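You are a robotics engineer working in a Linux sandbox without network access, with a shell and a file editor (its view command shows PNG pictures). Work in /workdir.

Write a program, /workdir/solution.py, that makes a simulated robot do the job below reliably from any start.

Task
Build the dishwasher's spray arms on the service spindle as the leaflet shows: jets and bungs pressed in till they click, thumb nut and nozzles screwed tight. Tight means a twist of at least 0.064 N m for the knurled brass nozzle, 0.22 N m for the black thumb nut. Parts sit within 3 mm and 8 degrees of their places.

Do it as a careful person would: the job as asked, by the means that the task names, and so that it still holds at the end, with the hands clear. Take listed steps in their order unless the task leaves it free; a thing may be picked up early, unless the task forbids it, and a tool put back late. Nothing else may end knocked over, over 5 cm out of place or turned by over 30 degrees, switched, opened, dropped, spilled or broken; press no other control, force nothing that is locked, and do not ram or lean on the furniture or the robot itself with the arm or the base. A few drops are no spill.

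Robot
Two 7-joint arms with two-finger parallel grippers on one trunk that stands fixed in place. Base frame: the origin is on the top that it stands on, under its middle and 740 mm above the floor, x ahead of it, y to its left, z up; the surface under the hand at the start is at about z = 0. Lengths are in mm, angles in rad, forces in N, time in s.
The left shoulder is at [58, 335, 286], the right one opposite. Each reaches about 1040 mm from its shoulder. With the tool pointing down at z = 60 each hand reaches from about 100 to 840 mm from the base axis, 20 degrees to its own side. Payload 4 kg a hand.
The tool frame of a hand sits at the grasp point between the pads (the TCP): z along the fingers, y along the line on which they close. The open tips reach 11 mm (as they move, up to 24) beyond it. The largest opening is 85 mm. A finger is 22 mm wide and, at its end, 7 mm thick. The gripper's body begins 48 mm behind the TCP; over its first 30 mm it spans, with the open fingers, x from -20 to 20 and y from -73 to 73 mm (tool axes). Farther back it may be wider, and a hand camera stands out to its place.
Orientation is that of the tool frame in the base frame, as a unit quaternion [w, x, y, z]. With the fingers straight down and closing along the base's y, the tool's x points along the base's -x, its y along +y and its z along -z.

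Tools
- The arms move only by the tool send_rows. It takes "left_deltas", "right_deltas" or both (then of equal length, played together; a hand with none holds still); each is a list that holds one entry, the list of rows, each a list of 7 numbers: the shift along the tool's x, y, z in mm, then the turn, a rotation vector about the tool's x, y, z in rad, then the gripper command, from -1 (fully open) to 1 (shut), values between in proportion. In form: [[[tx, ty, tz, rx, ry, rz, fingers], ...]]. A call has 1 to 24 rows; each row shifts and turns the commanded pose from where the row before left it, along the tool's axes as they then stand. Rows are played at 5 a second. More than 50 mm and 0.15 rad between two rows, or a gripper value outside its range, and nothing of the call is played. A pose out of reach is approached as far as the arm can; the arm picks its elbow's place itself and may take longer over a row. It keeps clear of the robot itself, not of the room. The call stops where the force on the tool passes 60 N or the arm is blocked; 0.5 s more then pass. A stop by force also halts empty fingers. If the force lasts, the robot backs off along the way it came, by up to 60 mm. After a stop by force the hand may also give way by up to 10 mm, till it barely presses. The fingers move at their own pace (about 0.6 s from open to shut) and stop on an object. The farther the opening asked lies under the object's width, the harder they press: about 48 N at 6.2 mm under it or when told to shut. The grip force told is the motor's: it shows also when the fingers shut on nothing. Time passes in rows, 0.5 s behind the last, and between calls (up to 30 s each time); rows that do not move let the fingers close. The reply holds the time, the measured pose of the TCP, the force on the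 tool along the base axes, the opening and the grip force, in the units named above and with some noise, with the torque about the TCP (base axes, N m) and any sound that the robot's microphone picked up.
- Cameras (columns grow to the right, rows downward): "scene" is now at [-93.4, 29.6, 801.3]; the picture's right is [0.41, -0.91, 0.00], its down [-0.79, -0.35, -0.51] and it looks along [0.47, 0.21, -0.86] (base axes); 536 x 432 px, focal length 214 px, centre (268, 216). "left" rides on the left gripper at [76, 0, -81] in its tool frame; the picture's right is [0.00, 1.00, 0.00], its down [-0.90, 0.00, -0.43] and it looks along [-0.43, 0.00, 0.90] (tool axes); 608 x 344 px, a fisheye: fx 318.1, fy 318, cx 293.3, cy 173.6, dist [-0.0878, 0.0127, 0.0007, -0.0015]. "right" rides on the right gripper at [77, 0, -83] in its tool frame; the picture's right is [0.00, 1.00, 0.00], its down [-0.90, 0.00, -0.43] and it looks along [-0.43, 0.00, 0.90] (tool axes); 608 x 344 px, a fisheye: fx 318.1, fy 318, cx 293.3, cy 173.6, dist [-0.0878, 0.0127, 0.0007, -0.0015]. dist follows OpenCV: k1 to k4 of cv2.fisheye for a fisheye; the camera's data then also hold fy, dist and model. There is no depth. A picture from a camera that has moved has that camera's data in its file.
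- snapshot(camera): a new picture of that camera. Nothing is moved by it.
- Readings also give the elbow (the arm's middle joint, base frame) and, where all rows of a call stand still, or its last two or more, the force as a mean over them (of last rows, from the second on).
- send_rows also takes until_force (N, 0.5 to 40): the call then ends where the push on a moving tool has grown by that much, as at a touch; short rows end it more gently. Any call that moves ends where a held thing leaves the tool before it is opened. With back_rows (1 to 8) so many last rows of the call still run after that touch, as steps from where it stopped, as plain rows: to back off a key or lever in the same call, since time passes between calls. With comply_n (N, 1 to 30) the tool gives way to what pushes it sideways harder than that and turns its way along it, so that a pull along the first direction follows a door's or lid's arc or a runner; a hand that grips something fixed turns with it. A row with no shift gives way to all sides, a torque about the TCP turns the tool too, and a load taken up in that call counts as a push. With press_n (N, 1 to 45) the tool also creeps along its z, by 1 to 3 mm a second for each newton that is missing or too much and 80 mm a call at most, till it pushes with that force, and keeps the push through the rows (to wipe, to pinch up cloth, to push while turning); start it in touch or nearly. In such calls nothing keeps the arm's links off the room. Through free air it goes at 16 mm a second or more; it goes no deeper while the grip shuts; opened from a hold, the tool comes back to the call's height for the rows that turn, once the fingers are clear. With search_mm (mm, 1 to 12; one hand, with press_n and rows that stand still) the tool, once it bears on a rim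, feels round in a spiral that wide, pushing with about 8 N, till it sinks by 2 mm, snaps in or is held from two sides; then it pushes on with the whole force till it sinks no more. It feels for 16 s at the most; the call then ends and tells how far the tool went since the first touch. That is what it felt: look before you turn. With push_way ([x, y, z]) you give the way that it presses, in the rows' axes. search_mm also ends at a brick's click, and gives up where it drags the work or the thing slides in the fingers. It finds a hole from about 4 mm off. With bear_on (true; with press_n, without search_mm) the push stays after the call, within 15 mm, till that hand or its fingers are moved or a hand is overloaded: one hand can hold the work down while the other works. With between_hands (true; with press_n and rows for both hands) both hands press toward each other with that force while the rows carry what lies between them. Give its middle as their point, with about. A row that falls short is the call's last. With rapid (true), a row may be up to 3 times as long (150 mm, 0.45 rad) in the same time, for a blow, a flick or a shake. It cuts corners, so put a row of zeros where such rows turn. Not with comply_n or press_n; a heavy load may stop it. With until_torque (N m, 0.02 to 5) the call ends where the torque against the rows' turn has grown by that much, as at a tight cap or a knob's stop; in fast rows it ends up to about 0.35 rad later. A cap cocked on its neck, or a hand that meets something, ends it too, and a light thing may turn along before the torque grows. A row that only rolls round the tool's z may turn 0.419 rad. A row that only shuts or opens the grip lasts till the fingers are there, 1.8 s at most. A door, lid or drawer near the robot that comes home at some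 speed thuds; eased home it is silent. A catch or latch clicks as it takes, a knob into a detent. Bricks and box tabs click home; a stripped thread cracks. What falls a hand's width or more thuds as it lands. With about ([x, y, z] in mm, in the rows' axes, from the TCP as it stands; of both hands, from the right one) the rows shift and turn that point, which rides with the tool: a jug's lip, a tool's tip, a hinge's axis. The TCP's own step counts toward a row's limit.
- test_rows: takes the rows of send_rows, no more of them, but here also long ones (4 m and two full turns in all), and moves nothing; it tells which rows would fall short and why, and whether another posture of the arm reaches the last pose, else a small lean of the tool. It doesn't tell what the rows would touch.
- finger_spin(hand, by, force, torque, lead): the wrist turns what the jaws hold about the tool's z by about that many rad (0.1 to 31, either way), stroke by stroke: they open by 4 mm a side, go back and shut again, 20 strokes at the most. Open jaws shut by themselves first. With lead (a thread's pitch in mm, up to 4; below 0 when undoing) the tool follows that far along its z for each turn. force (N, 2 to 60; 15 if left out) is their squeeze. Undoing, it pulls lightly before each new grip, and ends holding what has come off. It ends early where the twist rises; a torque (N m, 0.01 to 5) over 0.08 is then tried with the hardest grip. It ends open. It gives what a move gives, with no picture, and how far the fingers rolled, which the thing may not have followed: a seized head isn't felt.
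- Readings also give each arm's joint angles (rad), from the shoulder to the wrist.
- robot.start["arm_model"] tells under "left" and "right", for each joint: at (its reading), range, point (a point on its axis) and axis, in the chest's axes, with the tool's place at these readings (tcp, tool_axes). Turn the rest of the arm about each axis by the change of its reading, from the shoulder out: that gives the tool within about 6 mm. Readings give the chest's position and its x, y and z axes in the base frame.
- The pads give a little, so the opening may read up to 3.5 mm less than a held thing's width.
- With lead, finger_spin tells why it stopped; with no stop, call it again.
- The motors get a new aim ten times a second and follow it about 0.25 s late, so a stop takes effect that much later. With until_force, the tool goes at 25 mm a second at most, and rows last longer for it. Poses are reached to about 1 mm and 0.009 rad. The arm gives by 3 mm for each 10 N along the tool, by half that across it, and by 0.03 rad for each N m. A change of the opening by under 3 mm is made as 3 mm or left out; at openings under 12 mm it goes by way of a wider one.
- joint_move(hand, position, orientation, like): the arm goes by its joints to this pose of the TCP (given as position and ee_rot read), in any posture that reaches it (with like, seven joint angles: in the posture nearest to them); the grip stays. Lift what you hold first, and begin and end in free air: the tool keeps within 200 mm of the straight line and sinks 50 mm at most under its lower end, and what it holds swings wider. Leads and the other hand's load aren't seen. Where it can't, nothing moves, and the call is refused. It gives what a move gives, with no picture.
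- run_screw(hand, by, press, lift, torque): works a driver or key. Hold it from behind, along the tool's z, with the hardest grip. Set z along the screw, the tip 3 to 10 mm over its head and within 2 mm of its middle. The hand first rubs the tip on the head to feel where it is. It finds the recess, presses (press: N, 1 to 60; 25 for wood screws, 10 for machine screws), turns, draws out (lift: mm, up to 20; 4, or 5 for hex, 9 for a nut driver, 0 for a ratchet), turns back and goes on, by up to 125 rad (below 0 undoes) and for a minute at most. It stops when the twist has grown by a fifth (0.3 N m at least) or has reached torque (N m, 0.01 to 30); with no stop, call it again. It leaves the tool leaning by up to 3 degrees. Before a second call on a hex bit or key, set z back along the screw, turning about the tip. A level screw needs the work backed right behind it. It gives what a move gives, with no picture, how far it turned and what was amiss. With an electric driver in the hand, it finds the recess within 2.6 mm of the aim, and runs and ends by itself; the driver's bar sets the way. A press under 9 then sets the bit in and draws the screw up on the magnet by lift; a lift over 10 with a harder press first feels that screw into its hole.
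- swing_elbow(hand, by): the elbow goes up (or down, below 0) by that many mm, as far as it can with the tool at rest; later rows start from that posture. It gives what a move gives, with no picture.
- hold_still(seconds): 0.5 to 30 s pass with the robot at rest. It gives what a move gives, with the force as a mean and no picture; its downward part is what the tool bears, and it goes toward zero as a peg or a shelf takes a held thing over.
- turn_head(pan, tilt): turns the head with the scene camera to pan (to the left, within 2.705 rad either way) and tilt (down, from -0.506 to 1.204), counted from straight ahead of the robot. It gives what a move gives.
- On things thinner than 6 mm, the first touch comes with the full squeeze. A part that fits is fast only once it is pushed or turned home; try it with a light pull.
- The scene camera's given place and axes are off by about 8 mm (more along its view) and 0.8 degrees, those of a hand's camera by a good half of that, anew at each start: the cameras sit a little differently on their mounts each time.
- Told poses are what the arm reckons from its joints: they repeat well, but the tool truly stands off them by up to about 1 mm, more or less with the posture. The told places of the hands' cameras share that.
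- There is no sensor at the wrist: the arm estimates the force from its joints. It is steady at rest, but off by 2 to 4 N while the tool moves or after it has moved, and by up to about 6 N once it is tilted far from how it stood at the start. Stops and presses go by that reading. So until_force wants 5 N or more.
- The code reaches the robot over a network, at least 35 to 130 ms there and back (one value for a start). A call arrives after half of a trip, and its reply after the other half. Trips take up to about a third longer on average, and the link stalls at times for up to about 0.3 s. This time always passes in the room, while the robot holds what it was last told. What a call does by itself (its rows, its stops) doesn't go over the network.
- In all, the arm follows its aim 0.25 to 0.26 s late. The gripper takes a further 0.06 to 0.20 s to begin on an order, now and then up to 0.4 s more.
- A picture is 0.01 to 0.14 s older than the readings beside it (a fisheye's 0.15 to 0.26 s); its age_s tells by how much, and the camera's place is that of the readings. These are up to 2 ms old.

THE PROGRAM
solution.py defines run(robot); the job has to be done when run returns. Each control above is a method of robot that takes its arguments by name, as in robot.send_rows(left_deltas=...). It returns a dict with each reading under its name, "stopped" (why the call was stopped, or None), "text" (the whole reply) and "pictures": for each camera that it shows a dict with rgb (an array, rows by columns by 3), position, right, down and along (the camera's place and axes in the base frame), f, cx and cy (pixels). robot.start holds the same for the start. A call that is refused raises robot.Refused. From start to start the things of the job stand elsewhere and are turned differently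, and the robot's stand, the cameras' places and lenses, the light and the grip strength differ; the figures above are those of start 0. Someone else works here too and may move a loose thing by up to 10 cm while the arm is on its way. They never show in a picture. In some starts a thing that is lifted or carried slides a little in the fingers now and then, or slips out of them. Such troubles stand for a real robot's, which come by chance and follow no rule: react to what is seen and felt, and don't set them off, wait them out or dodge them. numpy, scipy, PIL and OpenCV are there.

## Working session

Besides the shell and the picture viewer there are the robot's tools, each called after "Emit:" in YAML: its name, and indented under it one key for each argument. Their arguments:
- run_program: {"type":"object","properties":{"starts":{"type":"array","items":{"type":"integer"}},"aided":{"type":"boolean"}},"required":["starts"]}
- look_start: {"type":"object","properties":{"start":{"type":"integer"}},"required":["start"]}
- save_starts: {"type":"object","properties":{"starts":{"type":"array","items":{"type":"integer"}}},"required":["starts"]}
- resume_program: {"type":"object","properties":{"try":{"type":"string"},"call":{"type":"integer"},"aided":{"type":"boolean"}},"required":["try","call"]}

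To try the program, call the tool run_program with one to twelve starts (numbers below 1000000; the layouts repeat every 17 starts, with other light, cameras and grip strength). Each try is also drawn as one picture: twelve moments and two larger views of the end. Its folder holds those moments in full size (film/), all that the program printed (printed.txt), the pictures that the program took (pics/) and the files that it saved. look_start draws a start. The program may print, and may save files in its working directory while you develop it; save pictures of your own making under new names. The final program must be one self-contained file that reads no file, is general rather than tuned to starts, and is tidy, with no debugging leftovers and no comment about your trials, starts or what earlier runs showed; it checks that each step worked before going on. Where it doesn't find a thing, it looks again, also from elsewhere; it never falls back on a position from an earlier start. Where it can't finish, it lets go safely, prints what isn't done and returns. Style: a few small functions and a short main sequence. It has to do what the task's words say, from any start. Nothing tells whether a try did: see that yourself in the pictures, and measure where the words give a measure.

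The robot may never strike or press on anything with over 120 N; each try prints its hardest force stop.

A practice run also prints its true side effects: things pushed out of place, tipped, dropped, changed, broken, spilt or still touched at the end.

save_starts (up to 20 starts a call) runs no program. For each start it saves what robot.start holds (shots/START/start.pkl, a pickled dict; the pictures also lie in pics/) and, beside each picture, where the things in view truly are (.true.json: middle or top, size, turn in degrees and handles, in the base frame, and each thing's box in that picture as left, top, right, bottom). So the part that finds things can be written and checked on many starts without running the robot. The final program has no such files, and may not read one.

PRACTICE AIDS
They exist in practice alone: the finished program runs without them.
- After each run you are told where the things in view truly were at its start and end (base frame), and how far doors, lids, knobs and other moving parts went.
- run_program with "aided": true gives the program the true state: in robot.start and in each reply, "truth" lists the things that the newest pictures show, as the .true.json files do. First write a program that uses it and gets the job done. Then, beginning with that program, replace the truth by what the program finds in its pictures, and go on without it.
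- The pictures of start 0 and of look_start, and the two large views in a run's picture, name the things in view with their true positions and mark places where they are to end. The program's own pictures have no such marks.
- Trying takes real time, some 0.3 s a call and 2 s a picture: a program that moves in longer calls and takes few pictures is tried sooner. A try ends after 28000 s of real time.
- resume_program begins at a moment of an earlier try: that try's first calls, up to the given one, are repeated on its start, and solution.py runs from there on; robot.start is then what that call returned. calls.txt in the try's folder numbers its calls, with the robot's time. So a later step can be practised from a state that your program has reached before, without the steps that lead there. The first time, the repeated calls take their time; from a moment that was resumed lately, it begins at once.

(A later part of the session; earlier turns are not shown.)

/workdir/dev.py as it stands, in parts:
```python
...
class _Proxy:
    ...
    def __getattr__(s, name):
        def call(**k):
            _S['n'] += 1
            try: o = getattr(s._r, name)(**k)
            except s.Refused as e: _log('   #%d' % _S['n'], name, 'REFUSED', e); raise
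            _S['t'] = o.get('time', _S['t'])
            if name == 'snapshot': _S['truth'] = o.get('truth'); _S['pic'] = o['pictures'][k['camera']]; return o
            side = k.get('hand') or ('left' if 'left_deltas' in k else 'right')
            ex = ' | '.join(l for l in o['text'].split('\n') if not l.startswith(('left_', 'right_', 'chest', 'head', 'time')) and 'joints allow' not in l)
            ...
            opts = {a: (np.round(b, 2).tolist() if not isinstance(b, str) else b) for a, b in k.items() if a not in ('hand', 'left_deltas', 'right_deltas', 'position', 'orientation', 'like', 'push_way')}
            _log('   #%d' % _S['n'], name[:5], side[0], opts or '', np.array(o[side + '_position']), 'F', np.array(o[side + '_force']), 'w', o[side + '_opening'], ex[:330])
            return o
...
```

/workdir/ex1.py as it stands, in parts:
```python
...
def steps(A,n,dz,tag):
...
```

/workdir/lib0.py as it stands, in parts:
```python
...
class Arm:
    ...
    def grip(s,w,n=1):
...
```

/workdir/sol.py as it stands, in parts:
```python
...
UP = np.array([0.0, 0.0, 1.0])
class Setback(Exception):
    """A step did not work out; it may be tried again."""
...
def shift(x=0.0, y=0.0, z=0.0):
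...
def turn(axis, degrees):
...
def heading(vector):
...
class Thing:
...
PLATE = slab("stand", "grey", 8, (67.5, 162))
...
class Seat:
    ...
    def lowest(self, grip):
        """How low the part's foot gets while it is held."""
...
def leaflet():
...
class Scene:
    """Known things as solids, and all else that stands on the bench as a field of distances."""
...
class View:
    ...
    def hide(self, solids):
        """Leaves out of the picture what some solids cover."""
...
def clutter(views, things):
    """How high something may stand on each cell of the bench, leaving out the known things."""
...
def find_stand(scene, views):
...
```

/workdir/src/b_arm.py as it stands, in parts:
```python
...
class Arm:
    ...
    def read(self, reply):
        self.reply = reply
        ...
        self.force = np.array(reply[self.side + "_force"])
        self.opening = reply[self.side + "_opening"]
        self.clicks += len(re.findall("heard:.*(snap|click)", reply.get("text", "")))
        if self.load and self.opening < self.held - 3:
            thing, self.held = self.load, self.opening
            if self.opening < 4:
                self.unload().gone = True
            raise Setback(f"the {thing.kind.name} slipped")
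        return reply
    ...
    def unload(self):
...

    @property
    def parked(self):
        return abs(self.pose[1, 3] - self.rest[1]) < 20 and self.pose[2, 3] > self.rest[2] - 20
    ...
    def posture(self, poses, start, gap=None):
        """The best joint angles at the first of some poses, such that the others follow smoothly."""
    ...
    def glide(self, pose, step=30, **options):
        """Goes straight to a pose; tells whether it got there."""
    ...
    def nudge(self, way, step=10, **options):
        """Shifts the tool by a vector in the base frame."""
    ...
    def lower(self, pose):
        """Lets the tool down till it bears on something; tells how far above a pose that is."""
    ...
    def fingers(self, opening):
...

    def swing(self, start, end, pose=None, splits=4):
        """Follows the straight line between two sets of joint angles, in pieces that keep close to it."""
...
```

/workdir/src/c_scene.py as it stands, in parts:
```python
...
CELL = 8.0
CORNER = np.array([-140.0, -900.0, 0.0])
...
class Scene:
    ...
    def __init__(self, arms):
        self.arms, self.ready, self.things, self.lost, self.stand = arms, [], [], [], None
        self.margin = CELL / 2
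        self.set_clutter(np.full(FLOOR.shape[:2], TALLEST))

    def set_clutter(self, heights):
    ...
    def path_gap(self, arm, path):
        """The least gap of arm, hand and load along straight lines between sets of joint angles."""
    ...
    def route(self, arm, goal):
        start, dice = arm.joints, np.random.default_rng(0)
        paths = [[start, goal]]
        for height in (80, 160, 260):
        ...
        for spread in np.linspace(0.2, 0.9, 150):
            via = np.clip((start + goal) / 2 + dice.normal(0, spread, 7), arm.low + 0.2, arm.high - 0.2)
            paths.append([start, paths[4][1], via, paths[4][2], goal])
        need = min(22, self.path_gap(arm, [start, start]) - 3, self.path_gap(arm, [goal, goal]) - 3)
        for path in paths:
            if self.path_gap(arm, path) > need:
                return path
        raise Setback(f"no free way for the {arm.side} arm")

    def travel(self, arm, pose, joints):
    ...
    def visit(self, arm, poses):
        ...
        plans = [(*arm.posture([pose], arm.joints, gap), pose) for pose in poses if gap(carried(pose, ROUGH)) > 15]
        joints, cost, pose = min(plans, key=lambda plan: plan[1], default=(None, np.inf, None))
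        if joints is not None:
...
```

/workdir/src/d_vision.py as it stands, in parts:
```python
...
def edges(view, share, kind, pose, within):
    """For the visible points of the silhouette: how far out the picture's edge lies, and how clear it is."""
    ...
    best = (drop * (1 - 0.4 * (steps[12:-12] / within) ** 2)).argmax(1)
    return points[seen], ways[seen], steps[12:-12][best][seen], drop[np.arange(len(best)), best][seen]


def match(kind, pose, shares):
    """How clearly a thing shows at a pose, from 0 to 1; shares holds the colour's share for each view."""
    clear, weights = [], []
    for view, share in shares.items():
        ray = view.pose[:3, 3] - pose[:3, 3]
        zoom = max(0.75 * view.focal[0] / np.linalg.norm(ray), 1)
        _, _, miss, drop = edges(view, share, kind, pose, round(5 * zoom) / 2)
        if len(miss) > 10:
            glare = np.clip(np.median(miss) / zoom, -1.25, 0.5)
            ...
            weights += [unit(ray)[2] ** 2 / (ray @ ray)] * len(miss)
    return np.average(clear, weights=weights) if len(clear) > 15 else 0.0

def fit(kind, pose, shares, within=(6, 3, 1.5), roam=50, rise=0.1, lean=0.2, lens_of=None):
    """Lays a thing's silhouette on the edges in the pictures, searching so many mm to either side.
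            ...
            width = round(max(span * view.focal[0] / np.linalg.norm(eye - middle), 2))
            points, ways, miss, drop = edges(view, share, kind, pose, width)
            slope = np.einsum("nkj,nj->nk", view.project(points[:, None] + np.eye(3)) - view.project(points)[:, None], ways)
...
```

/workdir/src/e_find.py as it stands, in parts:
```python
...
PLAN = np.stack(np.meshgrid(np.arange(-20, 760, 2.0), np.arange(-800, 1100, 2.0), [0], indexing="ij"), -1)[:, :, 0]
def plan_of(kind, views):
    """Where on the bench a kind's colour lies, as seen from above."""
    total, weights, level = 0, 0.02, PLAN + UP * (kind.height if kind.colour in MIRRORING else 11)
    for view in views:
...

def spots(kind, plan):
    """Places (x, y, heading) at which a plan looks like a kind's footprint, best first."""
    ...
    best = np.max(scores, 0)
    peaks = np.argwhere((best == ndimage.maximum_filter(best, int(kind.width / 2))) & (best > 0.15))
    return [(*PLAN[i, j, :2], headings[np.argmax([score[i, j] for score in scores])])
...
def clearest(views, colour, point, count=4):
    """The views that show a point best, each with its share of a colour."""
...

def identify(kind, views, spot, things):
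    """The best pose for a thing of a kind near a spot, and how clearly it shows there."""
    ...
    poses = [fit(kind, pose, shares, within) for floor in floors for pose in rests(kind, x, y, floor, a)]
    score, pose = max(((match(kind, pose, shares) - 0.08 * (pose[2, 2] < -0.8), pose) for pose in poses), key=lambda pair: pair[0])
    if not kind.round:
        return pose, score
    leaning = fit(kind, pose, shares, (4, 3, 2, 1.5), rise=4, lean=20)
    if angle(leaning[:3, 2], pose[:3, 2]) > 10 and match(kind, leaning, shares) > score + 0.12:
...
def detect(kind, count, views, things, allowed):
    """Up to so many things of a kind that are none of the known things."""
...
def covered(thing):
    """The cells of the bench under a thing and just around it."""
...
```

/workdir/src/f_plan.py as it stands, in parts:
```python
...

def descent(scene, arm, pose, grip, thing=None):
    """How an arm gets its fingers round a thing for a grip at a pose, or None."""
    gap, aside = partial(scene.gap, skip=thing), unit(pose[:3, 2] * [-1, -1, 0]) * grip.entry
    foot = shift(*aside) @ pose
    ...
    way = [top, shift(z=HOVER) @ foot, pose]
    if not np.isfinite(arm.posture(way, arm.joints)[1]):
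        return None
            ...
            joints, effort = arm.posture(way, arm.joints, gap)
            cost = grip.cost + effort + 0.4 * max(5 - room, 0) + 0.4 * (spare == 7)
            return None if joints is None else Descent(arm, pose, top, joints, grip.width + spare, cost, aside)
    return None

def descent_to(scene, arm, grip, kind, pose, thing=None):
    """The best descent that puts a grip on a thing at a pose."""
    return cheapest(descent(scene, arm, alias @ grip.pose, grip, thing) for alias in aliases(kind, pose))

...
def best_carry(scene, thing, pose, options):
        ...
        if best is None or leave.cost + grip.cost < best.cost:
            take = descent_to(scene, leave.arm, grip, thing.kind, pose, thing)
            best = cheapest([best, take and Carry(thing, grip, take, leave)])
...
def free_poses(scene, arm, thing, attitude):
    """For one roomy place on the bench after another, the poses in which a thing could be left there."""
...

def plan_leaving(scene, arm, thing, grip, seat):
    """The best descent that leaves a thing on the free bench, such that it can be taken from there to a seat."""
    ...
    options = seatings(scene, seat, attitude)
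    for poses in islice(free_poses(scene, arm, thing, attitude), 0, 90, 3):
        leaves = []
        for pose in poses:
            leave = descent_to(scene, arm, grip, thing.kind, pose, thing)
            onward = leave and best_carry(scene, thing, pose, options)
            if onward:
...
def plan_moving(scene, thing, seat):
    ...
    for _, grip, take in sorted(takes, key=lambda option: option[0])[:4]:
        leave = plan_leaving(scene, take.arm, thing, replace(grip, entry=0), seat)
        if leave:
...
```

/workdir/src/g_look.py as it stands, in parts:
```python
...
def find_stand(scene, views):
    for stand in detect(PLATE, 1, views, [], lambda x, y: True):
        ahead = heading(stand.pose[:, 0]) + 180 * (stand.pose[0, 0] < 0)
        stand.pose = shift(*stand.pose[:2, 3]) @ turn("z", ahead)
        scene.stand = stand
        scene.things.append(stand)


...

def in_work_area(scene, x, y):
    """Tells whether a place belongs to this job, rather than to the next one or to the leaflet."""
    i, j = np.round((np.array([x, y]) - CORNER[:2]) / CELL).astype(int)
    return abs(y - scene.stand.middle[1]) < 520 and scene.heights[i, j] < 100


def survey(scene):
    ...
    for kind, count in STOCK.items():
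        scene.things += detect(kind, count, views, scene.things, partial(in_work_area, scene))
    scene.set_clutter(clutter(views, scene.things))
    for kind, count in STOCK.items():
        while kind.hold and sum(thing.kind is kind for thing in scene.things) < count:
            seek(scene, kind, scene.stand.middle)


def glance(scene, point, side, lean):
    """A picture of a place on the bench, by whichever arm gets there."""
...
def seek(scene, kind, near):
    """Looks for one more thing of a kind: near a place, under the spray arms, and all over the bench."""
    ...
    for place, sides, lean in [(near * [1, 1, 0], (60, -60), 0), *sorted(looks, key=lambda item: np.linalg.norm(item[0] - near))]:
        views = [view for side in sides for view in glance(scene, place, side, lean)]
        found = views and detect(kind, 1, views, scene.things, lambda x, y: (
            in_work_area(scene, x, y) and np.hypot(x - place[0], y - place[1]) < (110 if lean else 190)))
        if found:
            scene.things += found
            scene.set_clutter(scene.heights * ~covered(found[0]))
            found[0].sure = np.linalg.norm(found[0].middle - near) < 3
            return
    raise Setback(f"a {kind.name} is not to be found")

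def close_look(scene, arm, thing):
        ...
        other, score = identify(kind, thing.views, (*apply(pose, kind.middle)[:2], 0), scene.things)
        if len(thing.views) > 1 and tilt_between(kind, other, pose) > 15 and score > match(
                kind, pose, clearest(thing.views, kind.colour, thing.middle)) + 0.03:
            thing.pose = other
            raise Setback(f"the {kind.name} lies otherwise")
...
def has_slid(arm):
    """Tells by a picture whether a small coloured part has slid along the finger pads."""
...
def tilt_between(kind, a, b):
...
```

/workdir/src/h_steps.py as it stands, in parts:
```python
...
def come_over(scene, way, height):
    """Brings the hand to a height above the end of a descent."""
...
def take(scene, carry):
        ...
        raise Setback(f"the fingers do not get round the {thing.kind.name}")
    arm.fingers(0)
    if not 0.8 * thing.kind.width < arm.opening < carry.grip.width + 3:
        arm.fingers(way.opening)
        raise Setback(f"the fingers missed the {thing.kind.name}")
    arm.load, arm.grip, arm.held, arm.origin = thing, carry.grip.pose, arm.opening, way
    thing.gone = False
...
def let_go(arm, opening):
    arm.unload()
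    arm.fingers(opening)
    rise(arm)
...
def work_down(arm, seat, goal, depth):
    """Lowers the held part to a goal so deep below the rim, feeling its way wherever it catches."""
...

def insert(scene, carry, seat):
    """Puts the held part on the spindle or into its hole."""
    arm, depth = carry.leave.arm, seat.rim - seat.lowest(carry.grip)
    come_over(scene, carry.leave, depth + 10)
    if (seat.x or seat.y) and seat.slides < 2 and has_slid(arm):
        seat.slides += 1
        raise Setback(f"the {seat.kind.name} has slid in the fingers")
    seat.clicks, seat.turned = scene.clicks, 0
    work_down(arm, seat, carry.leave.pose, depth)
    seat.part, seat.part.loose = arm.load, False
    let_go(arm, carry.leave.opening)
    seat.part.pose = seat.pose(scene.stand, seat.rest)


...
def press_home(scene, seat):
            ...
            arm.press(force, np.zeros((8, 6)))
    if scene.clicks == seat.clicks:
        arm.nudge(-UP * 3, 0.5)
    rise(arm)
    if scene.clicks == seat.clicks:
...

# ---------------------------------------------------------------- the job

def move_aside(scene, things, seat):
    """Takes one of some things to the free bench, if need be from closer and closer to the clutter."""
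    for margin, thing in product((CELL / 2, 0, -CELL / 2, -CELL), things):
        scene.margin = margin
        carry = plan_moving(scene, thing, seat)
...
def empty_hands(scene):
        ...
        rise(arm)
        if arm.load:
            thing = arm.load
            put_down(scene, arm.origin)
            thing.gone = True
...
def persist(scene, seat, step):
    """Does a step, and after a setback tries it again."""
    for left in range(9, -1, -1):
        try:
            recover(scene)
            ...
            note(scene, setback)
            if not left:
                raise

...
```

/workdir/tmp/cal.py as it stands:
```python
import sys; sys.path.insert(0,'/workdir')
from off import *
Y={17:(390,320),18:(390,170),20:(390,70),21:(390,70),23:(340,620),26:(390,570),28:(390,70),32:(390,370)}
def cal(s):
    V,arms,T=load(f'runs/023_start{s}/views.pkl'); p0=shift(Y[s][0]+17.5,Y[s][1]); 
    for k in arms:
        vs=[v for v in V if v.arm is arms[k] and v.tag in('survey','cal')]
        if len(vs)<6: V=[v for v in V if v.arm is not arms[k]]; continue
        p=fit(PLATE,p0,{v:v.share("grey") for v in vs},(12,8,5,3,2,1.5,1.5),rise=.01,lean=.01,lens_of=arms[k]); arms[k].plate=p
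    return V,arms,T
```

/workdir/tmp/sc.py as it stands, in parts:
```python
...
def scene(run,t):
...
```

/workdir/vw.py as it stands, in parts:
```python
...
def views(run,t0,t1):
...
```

View /workdir/tmp/m.png

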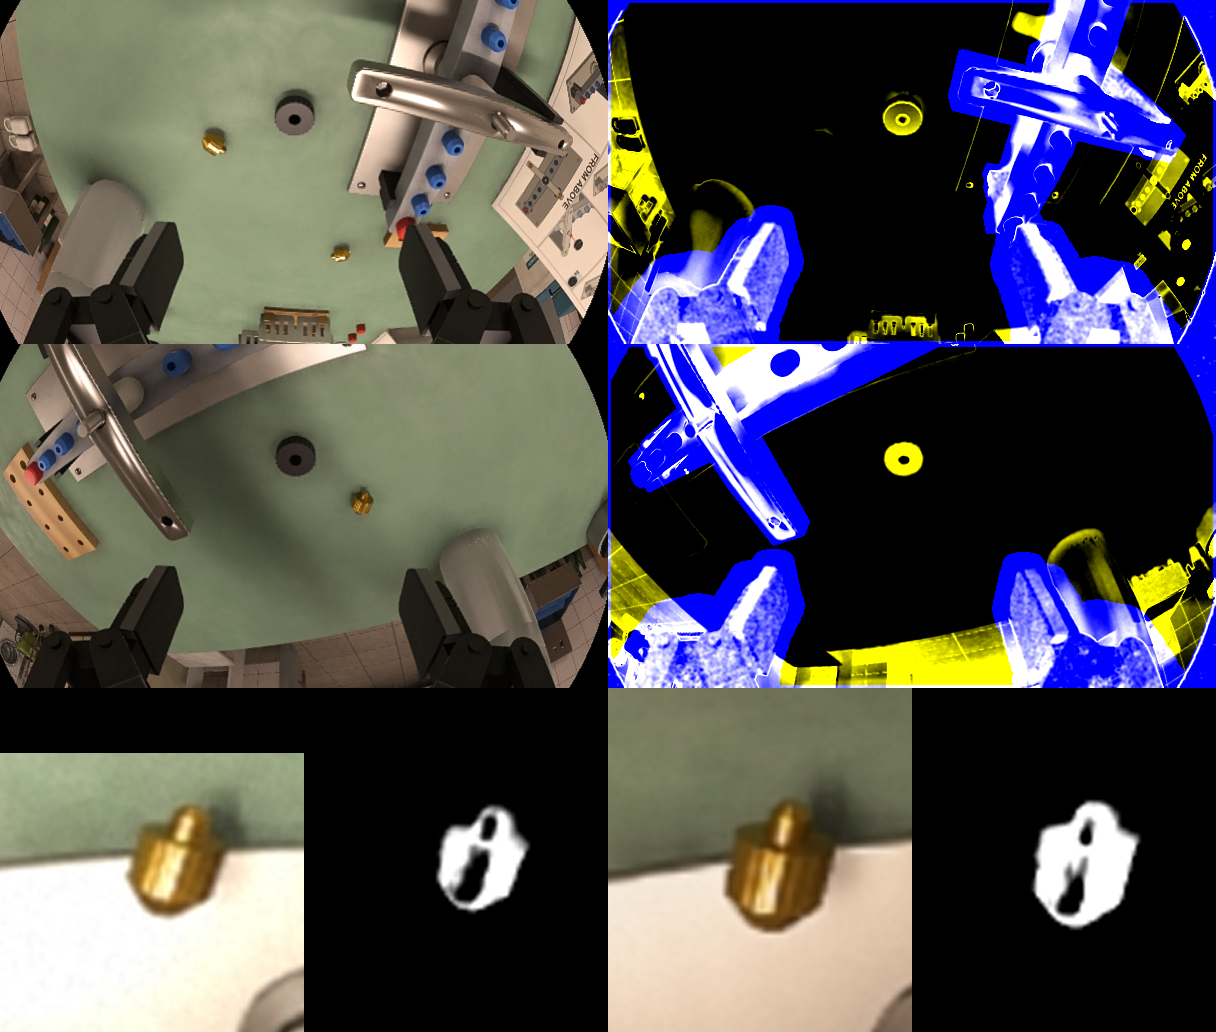

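```bash
cd /workdir; cp -r src tmp/src_026; python3 - <<'E'
import re
def sub(f,a,b,n=1):
    s=open('src/'+f).read(); assert s.count(a)>=1,(f,a); assert n==0 or s.count(a)==n,(f,a,s.count(a)); open('src/'+f,'w').write(s.replace(a,b))
# grip force and slips
sub('b_arm.py','''        self.opening = reply[self.side + "_opening"]
''','''        self.opening, self.squeeze = reply[self.side + "_opening"], reply[self.side + "_grasp_force"]
''')
sub('b_arm.py','''        if self.load and self.opening < self.held - 3:
            thing, self.held = self.load, self.opening
            if self.opening < 4:
''','''        empty = self.opening < 4 or self.squeeze < 3
        if self.load and (empty or self.opening < self.held - 3):
            thing, self.held = self.load, self.opening
            if empty:
''')
sub('b_arm.py','''    def swing(self''','''    def close_on(self, width, least):
        """Shuts the fingers no harder than carrying needs: a hard squeeze would fling a round part that slips."""
        for opening in np.arange(width - 2.5, least - 4, -3.2):
            self.fingers(opening)
            if self.squeeze > 10:
                return least < self.opening < width + 3
        return False

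    def swing(self''')
sub('h_steps.py','''    arm.fingers(0)
    if not 0.8 * thing.kind.width < arm.opening < carry.grip.width + 3:
        arm.fingers(way.opening)
        raise Setback(f"the fingers missed the {thing.kind.name}")
''','''    if not arm.close_on(carry.grip.width, 0.8 * min(thing.kind.width, carry.grip.width)):
        arm.fingers(way.opening)
        raise Setback(f"the fingers missed the {thing.kind.name}")
    if not thing.kind.round:
        arm.fingers(0)
''')
sub('h_steps.py','''def insert(scene, carry, seat):
    """Puts the held part on the spindle or into its hole."""
    arm, depth = carry.leave.arm, seat.rim - seat.lowest(carry.grip)
    come_over(scene, carry.leave, depth + 10)
    if (seat.x or seat.y) and seat.slides < 2 and has_slid(arm):
        seat.slides += 1
        raise Setback(f"the {seat.kind.name} has slid in the fingers")
    seat.clicks, seat.turned = scene.clicks, 0
    work_down(arm, seat, carry.leave.pose, depth)
    seat.part, seat.part.loose = arm.load, False
    let_go(arm, carry.leave.opening)
    seat.part.pose = seat.pose(scene.stand, seat.rest)
''','''def bring_in(scene, carry, seat):
    """Takes the held part onto the spindle or into its hole."""
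    arm, depth = carry.leave.arm, seat.rim - seat.lowest(carry.grip)
    come_over(scene, carry.leave, depth + 10)
    if (seat.x or seat.y) and seat.slides < 2 and has_slid(arm):
        seat.slides += 1
        raise Setback(f"the {seat.kind.name} has slid in the fingers")
    arm.fingers(0)
    work_down(arm, seat, carry.leave.pose, depth)


def fell_in(carry, seat):
    """Feels whether a part that slipped out right over its seat has landed there."""
    way, width = carry.leave, carry.grip.width
    arm = way.arm
    if not carry.thing.gone or np.linalg.norm((arm.pose - way.pose)[:2, 3]) > 10:
        return False
    arm.fingers(way.opening)
    there = arm.glide(shift(z=arm.pose[2, 3] - way.pose[2, 3]) @ way.pose) and arm.lower(way.pose) < 3
    there = there and arm.close_on(width, width - 2.5)
    arm.fingers(way.opening)
    return there


def insert(scene, carry, seat):
    """Leaves the held part on the spindle or in its hole."""
    seat.clicks, seat.turned = scene.clicks, 0
    try:
        bring_in(scene, carry, seat)
    except Setback:
        if not fell_in(carry, seat):
            raise
    seat.part, carry.thing.loose, carry.thing.gone = carry.thing, False, False
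    let_go(carry.leave.arm, carry.leave.opening)
    seat.part.pose = seat.pose(scene.stand, seat.rest)
''')
sub('h_steps.py','def fell_in(carry, seat):','def fell_in(carry):'); sub('h_steps.py','fell_in(carry, seat)','fell_in(carry)')
sub('h_steps.py','''    arm.unload()
    arm.fingers(opening)''','''    if arm.load:
        arm.unload()
    arm.fingers(opening)''')
# pressing
sub('h_steps.py','''    if scene.clicks == seat.clicks:
        arm.nudge(-UP * 3, 0.5)
''','''    for _ in range(6):
        if scene.clicks == seat.clicks and arm.force[2] < 53:
            arm.nudge(arm.force * [0.1, 0.1, 0] - UP * 1.5, 0.8)
''')
# router and variety
sub('c_scene.py','''        self.margin = CELL / 2
''','''        self.margin, self.setbacks, self.dice = CELL / 2, 0, np.random.default_rng(0)
''')
sub('c_scene.py','''    @property
    def fixtures''','''    def whim(self):
        """A random amount that grows with the setbacks of a step, so that it is not tried the same way again."""
        return self.dice.uniform(0, max(self.setbacks - 1, 0))

    @property
    def fixtures''')
sub('c_scene.py','''        start, dice = arm.joints, np.random.default_rng(0)
''','''        start = arm.joints
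''')
sub('c_scene.py','dice.normal(0, spread, 7)','self.dice.normal(0, spread, 7)')
sub('c_scene.py','''        for path in paths:
            if self.path_gap(arm, path) > need:
                return path
        raise Setback(f"no free way for the {arm.side} arm")
''','''        gaps = []
        for path in paths:
            gaps.append(self.path_gap(arm, path))
            if gaps[-1] > need:
                return path
        if max(gaps) < 3:
            raise Setback(f"no free way for the {arm.side} arm")
        return paths[np.argmax(gaps)]
''')
sub('c_scene.py','key=lambda plan: plan[1], default','key=lambda plan: plan[1] + self.whim(), default')
sub('f_plan.py','''def descent(scene, arm, pose, grip, thing=None):
    """How an arm gets its fingers round a thing for a grip at a pose, or None."""
''','''def descent(scene, arm, pose, grip, thing=None, near=None):
    """How an arm gets its fingers round a thing for a grip at a pose, in a posture near some joint angles, or None."""
    near = arm.joints if near is None else near
''')
sub('f_plan.py','arm.posture(way, arm.joints','arm.posture(way, near',2)
sub('f_plan.py','+ 0.4 * (spare == 7)\n','+ 0.4 * (spare == 7) + scene.whim()\n')
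sub('f_plan.py','''def descent_to(scene, arm, grip, kind, pose, thing=None):''','''def descent_to(scene, arm, grip, kind, pose, thing=None, near=None):''')
sub('f_plan.py','alias @ grip.pose, grip, thing) for alias','alias @ grip.pose, grip, thing, near) for alias')
sub('f_plan.py','take = descent_to(scene, leave.arm, grip, thing.kind, pose, thing)','take = descent_to(scene, leave.arm, grip, thing.kind, pose, thing, leave.joints)')
sub('f_plan.py','def plan_leaving(scene, arm, thing, grip, seat):','def plan_leaving(scene, take, thing, grip, seat):')
sub('f_plan.py','free_poses(scene, arm, thing, attitude), 0','free_poses(scene, take.arm, thing, attitude), 0')
sub('f_plan.py','leave = descent_to(scene, arm, grip, thing.kind, pose, thing)\n            onward','leave = descent_to(scene, take.arm, grip, thing.kind, pose, thing, take.joints)\n            onward')
sub('f_plan.py','plan_leaving(scene, take.arm, thing','plan_leaving(scene, take, thing')
sub('h_steps.py','''    for left in range(9, -1, -1):
        try:''','''    for scene.setbacks in range(TRIES):
        try:''')
sub('h_steps.py','            if not left:\n','            if scene.setbacks == TRIES - 1:\n')
sub('h_steps.py','''# ---------------------------------------------------------------- the job

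''','''# ---------------------------------------------------------------- the job

TRIES = 12


''')
# vision
sub('d_vision.py','''    return points[seen], ways[seen], steps[12:-12][best][seen], drop[np.arange(len(best)), best][seen]
''','''    return points[seen], ways[seen], steps[12:-12][best][seen], drop[np.arange(len(best)), best][seen], seen.mean()
''')
sub('d_vision.py','''    clear, weights = [], []
''','''    clear, weights, most = [], [], 0
''')
sub('d_vision.py','''_, _, miss, drop = edges(view, share, kind, pose, round(5 * zoom) / 2)
''','''_, _, miss, drop, seen = edges(view, share, kind, pose, round(5 * zoom) / 2)
        most = max(most, seen if kind.round else 1)
''')
sub('d_vision.py','return np.average(clear, weights=weights) if','return np.average(clear, weights=weights) * min(0.3 + most, 1) if')
sub('d_vision.py','points, ways, miss, drop = edges(','points, ways, miss, drop, _ = edges(')
sub('e_find.py','def spots(kind, plan):','def spots(kind, plan, least=0.15):'); sub('e_find.py','(best > 0.15)','(best > least)')
sub('e_find.py','''def identify(''','''def right_way_round(kind, pose, views):
    """A lying part's pose or its reverse, whichever the pictures favour one by one."""
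    reverse = pose @ shift(z=kind.height) @ turn("x", 180)
    singles = [{view: share} for view, share in clearest(views, kind.colour, pose[:3, 3], 6).items()]
    return max(pose, reverse, key=lambda p: sum(match(kind, fit(kind, p, one, (4, 3, 1.5)), one) for one in singles))


def unlikely(kind, pose):
    """Tells whether a part stands on its head or on a narrow rim."""
    return pose[2, 2] < (0.5 if kind.height < 0.6 * kind.width else -0.8)


def identify(''')
sub('e_find.py','''    score, pose = max(((match(kind, pose, shares) - 0.08 * (pose[2, 2] < -0.8), pose) for pose in poses), key=lambda pair: pair[0])
    if not kind.round:
        return pose, score
''','''    scores = [match(kind, pose, shares) - 0.1 * unlikely(kind, pose) for pose in poses]
    pose, score = poses[np.argmax(scores)], max(scores)
    if not kind.round:
        return pose, score
    if len(kind.pieces) > 1 and abs(pose[2, 2]) < 0.5 and score > 0.3:
        pose = fit(kind, right_way_round(kind, pose, views), shares, (3, 1.5))
''')
sub('g_look.py','''    for stand in detect(PLATE, 1, views, [], lambda x, y: True):
        ahead = heading(stand.pose[:, 0]) + 180 * (stand.pose[0, 0] < 0)
        stand.pose = shift(*stand.pose[:2, 3]) @ turn("z", ahead)
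        scene.stand = stand
        scene.things.append(stand)
''','''    for spot in spots(PLATE, plan_of(PLATE, views), 0.6):
        pose, score = identify(PLATE, views, spot, [])
        if score > 0.3:
            ahead = heading(pose[:, 0]) + 180 * (pose[0, 0] < 0)
            scene.stand = Thing(PLATE, shift(*pose[:2, 3]) @ turn("z", ahead), loose=False)
            return scene.things.append(scene.stand)
''')
sub('g_look.py','''        while kind.hold and sum(thing.kind is kind for thing in scene.things) < count:
            seek(scene, kind, scene.stand.middle)
''','''        if kind.hold:
            scene.lost += [Thing(kind, scene.stand.pose)] * (count - sum(thing.kind is kind for thing in scene.things))
''')
sub('g_look.py','''        views = [view for side in sides for view in glance(scene, place, side, lean)]
        found = views and detect(kind, 1, views, scene.things, lambda x, y: (
            in_work_area(scene, x, y) and np.hypot(x - place[0], y - place[1]) < (110 if lean else 190)))
        if found:
            scene.things += found
            scene.set_clutter(scene.heights * ~covered(found[0]))
            found[0].sure = np.linalg.norm(found[0].middle - near) < 3
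            return
''','''        views = [view for side in sides for view in glance(scene, place, side + 10 * scene.whim(), lean)]
        for middle, far in (near, 15), (place, 110 if lean else 190):
            for thing in detect(kind, 1, views, scene.things, partial(in_work_area, scene, middle, far)):
                thing.sure = np.linalg.norm(thing.middle - near) < 3
                scene.things.append(thing)
                return scene.set_clutter(scene.heights * ~covered(thing))
''')
sub('g_look.py','''def in_work_area(scene, x, y):
    """Tells whether a place belongs to this job, rather than to the next one or to the leaflet."""
    i, j = np.round((np.array([x, y]) - CORNER[:2]) / CELL).astype(int)
    return abs(y - scene.stand.middle[1]) < 520 and scene.heights[i, j] < 100
''','''def in_work_area(scene, middle, far, x, y):
    """Tells whether a place near a point belongs to this job, rather than to the next one or to the leaflet."""
    i, j = np.round((np.array([x, y]) - CORNER[:2]) / CELL).astype(int)
    return np.hypot(x - middle[0], y - middle[1]) < far and abs(y - scene.stand.middle[1]) < 520 and scene.heights[i, j] < 100
''')
sub('g_look.py','partial(in_work_area, scene))','partial(in_work_area, scene, scene.stand.middle, np.inf))')
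sub('e_find.py','''    total, weights, level = 0, 0.02, PLAN''','''    total, weights, level = np.zeros(PLAN.shape[:2], np.float32), 0.02, PLAN''')
sub('g_look.py','''        if len(thing.views) > 1 and tilt_between(kind, other, pose) > 15 and score > match(
                kind, pose, clearest(thing.views, kind.colour, thing.middle)) + 0.03:
''','''        tilt, better = tilt_between(kind, other, pose), score - match(kind, pose, clearest(thing.views, kind.colour, thing.middle))
        if len(thing.views) > 1 and (tilt > 150 and abs(pose[2, 2]) < 0.5 or tilt > 15 and better > 0.03):
''')
E
sed -i "s/'w', o\[side + '_opening'\], ex/'w', o[side + '_opening'], 'g%.0f' % o[side + '_grasp_force'], ex/" dev.py; sh mk.sh; sed -n 30,80p tmp/p1.py; ls tmp/*.py
```

```text
    a=c.take.arm; n1=go(sc,c.take); a.load,a.grip=c.thing,c.grip.pose; n2=go(sc,c.leave); a.load=None
    print('  %-5s %-13s %-5s at %s tilt %3.0f/%3.0f grip %.1f cost %.1f/%.1f open %.0f/%.0f route %s/%s  %.1fs'%(tag,c.thing.kind.name,a.side,c.thing.middle.round(),angle(c.take.pose[:3,2],-UP),angle(c.leave.pose[:3,2],-UP),c.grip.cost,c.take.cost,c.leave.cost,c.take.opening-c.grip.width,c.leave.opening-c.grip.width,n1,n2,time.time()-t))
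    c.thing.pose=c.leave.pose@inv(c.grip.pose)
def play(sc):
    for th in sc.things:
        if th.loose and sc.stand.inside(th.middle)>-5:
            t=time.time(); c=plan_moving(sc,th,[q for q in leaflet() if q.kind is th.kind][-1])
            if c: do(sc,c,'clear',t)
            else: print('  CANNOT CLEAR',th.kind.name,th.middle-sc.stand.middle,heading(th.pose[:3,2]))
    for seat in leaflet():
        for i in range(3):
            t=time.time(); ths=[x for x in sc.things if x.loose and x.kind is seat.kind]; c=plan_building(sc,seat,ths)
            if c: do(sc,c,'build',t); c.thing.loose=False; c.thing.pose=seat.pose(sc.stand,seat.home); break
            c=next(filter(None,(plan_moving(sc,x,seat) for x in ths)),None)
            if c: do(sc,c,'move',t)
            else: print('  STUCK',seat.kind.name,seat.x,seat.y,[x.middle for x in ths]); break
        else: print('  FAILED',seat.kind.name,seat.x,seat.y)
if __name__=='__main__':
    for s in map(int,sys.argv[1:]): print('---',s,Y[s]); play(mk(s))
tmp/c1.py
tmp/c2.py
tmp/cal.py
tmp/col.py
tmp/drop_tail.py
tmp/f1.py
tmp/h1.py
tmp/l1.py
tmp/l2.py
tmp/mc.py
tmp/mc2.py
tmp/n1.py
tmp/n2.py
tmp/n3.py
tmp/p1.py
tmp/p2.py
tmp/p3.py
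tmp/r1.py
tmp/r2.py
tmp/s1.py
tmp/sc.py
tmp/slip.py
tmp/t1.py
tmp/t2.py
tmp/t3.py
tmp/t4.py
tmp/t5.py
tmp/t6.py
tmp/t7.py
tmp/t8.py
tmp/t9.py
```

```bash
cd /workdir; cat tmp/t7.py | head -40; (time python3 tmp/p1.py 17 21 32 2>&1 | awk '/---|NOROUTE|STUCK|FAILED|CANNOT|move|clear|Error|line/ {print} /route/ {n++} END {print n, "carries"}' ) 2>&1 | cut -c1-150
```

```text
import sys; sys.path.insert(0,'/workdir'); sys.path.insert(0,'/workdir/tmp')
from cal import *
for s in map(int,sys.argv[1:]) if len(sys.argv)>1 else STARTS:
    V,arms,T=cal(s); t=time.time(); S=[v for v in V if v.tag in('survey','cal')]
    st=Thing(PLATE,arms['left'].plate,False); things=[st]; print('---',s); sc=[]
    for k,n in((BIG_BLOCK,1),(SMALL_BLOCK,1),(WASH_ARM,1),(RINSE_ARM,1),(JET,6),(BUNG,2),(NOZZLE,2),(RING,1),(SLEEVE,1),(NUT,1)):
        f=detect(k,n,S,things,lambda x,y:abs(y-st.pose[1,3])<520 and x<620)
        for th in f:
            th.loose=k.colour!='wood'; sc.append(round(float(th.score),2))
            if th.loose:
                tr=min([x for x in T if k.name in x['name']],key=lambda x:np.linalg.norm(x['centre']-th.middle))
                if np.linalg.norm(tr['centre']-th.middle)>2.4 or abs(angle(th.pose[:3,2],UP)-tr['tilt'])>8: print(cmp(th,T),'%.2f'%th.score)
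        if len(f)<n: print('MISSING',k.name)
        things+=f
    print(sc,time.time()-t)
--- 17 (390, 320)
  clear jet           left  at [443. 381.  16.] tilt   0/  0 grip 0.7 cost 1.0/3.4 open 14/14 route 2/2  1.8s
  clear nozzle        left  at [405. 280.  18.] tilt  10/ 10 grip 0.9 cost 1.2/2.6 open 14/14 route 2/2  1.7s
  move  jet           right at [323. 358.   8.] tilt  16/ 16 grip 1.4 cost 2.1/3.4 open 14/14 route 5/2  3.0s
--- 21 (390, 70)
  clear jet           left  at [371. 119.  16.] tilt   0/  0 grip 0.0 cost 0.5/1.8 open 14/14 route 3/2  1.7s
  clear jet           left  at [362. 227.  16.] tilt   0/  0 grip 0.5 cost 1.3/2.6 open 14/14 route 2/2  1.2s
  move  jet           left  at [163. 253.   8.] tilt  40/ 40 grip 0.8 cost 1.8/3.1 open 14/14 route 2/2  2.2s
  move  bung          left  at [224. 378.  11.] tilt  40/ 40 grip 0.8 cost 1.2/3.4 open 14/14 route 2/2  1.7s
  move  nozzle        left  at [312. -34.  10.] tilt   0/  0 grip 0.5 cost 0.9/2.2 open 14/14 route 3/2  2.2s
--- 32 (390, 370)
  clear jet           left  at [436. 458.  17.] tilt   0/  0 grip 0.0 cost 0.3/2.3 open 14/14 route 2/2  1.3s
  move  jet           left  at [333. 482.  12.] tilt   6/ 30 grip 0.6 cost 1.3/2.8 open 14/14 route 2/2  1.4s
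  move  jet           left  at [146. 512.   8.] tilt  30/ 30 grip 0.6 cost 1.1/2.6 open 14/14 route 2/2  1.7s
  move  nozzle        right at [157. 288.  10.] tilt  20/ 20 grip 1.1 cost 1.8/3.5 open 14/14 route 3/2  2.3s
57 carries

real	1m10.588s
user	1m10.502s
sys	0m0.203s
```

```bash
cd /workdir; cat > tmp/v1.py <<'E'
# survey detection on the pictures of whole runs, against the truth told at the start
import sys,re; sys.path.insert(0,'/workdir')
from vw import *
import json
for run in sys.argv[1:]:
    L=open(f'runs/{run}/log.txt').read(); t=float(re.search(r'([\d.]+) survey ->',L)[1]); V=views(run,0,t)
    old=re.findall(r'^      (\D+) \[(.*?)\] tilt (\d+) hd (\S+)',L,re.M)
    sc=Scene([]); find_stand(sc,V); sc.set_clutter(clutter(V,sc.things))
    for v in V: v.hide(sc.fixtures)
    t0=time.time()
    for kind,count in STOCK.items(): sc.things+=detect(kind,count,V,sc.things,partial(in_work_area,sc,sc.stand.middle,np.inf))
    out=[]
    for n,p,tl,hd in old:
        p=np.array(p.split(),float); c=min((x for x in sc.things if x.kind.name==n),key=lambda x:np.linalg.norm(x.middle-p),default=None)
        if c is None: out.append(f'{n} MISSING'); continue
        h=heading(-c.pose[:3,2]); d=np.linalg.norm(c.middle-p); dh=abs((h-float(hd)+180)%360-180)*(c.kind.round and int(tl)>45)
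        if d>1.2 or dh>8: out.append('%s %s d %.1f hd %s->%.0f'%(n,p,d,hd,h))
    print(run,len(old),len(sc.things),out,'%.0fs'%(time.time()-t0))
E
python3 tmp/v1.py 026_start36 026_start39 026_start41 026_start42 026_start43 026_start44 026_start45 025_start17 025_start18 025_start20 025_start23
```

```text
026_start36 18 18 [] 9s
026_start39 18 18 [] 9s
026_start41 18 18 [] 9s
026_start42 18 18 [] 8s
026_start43 18 18 [] 7s
026_start44 18 18 [] 10s
026_start45 18 18 [] 10s
025_start17 18 18 [] 9s
025_start18 18 18 [] 10s
025_start20 18 18 [] 9s
025_start23 18 18 [] 8s
```

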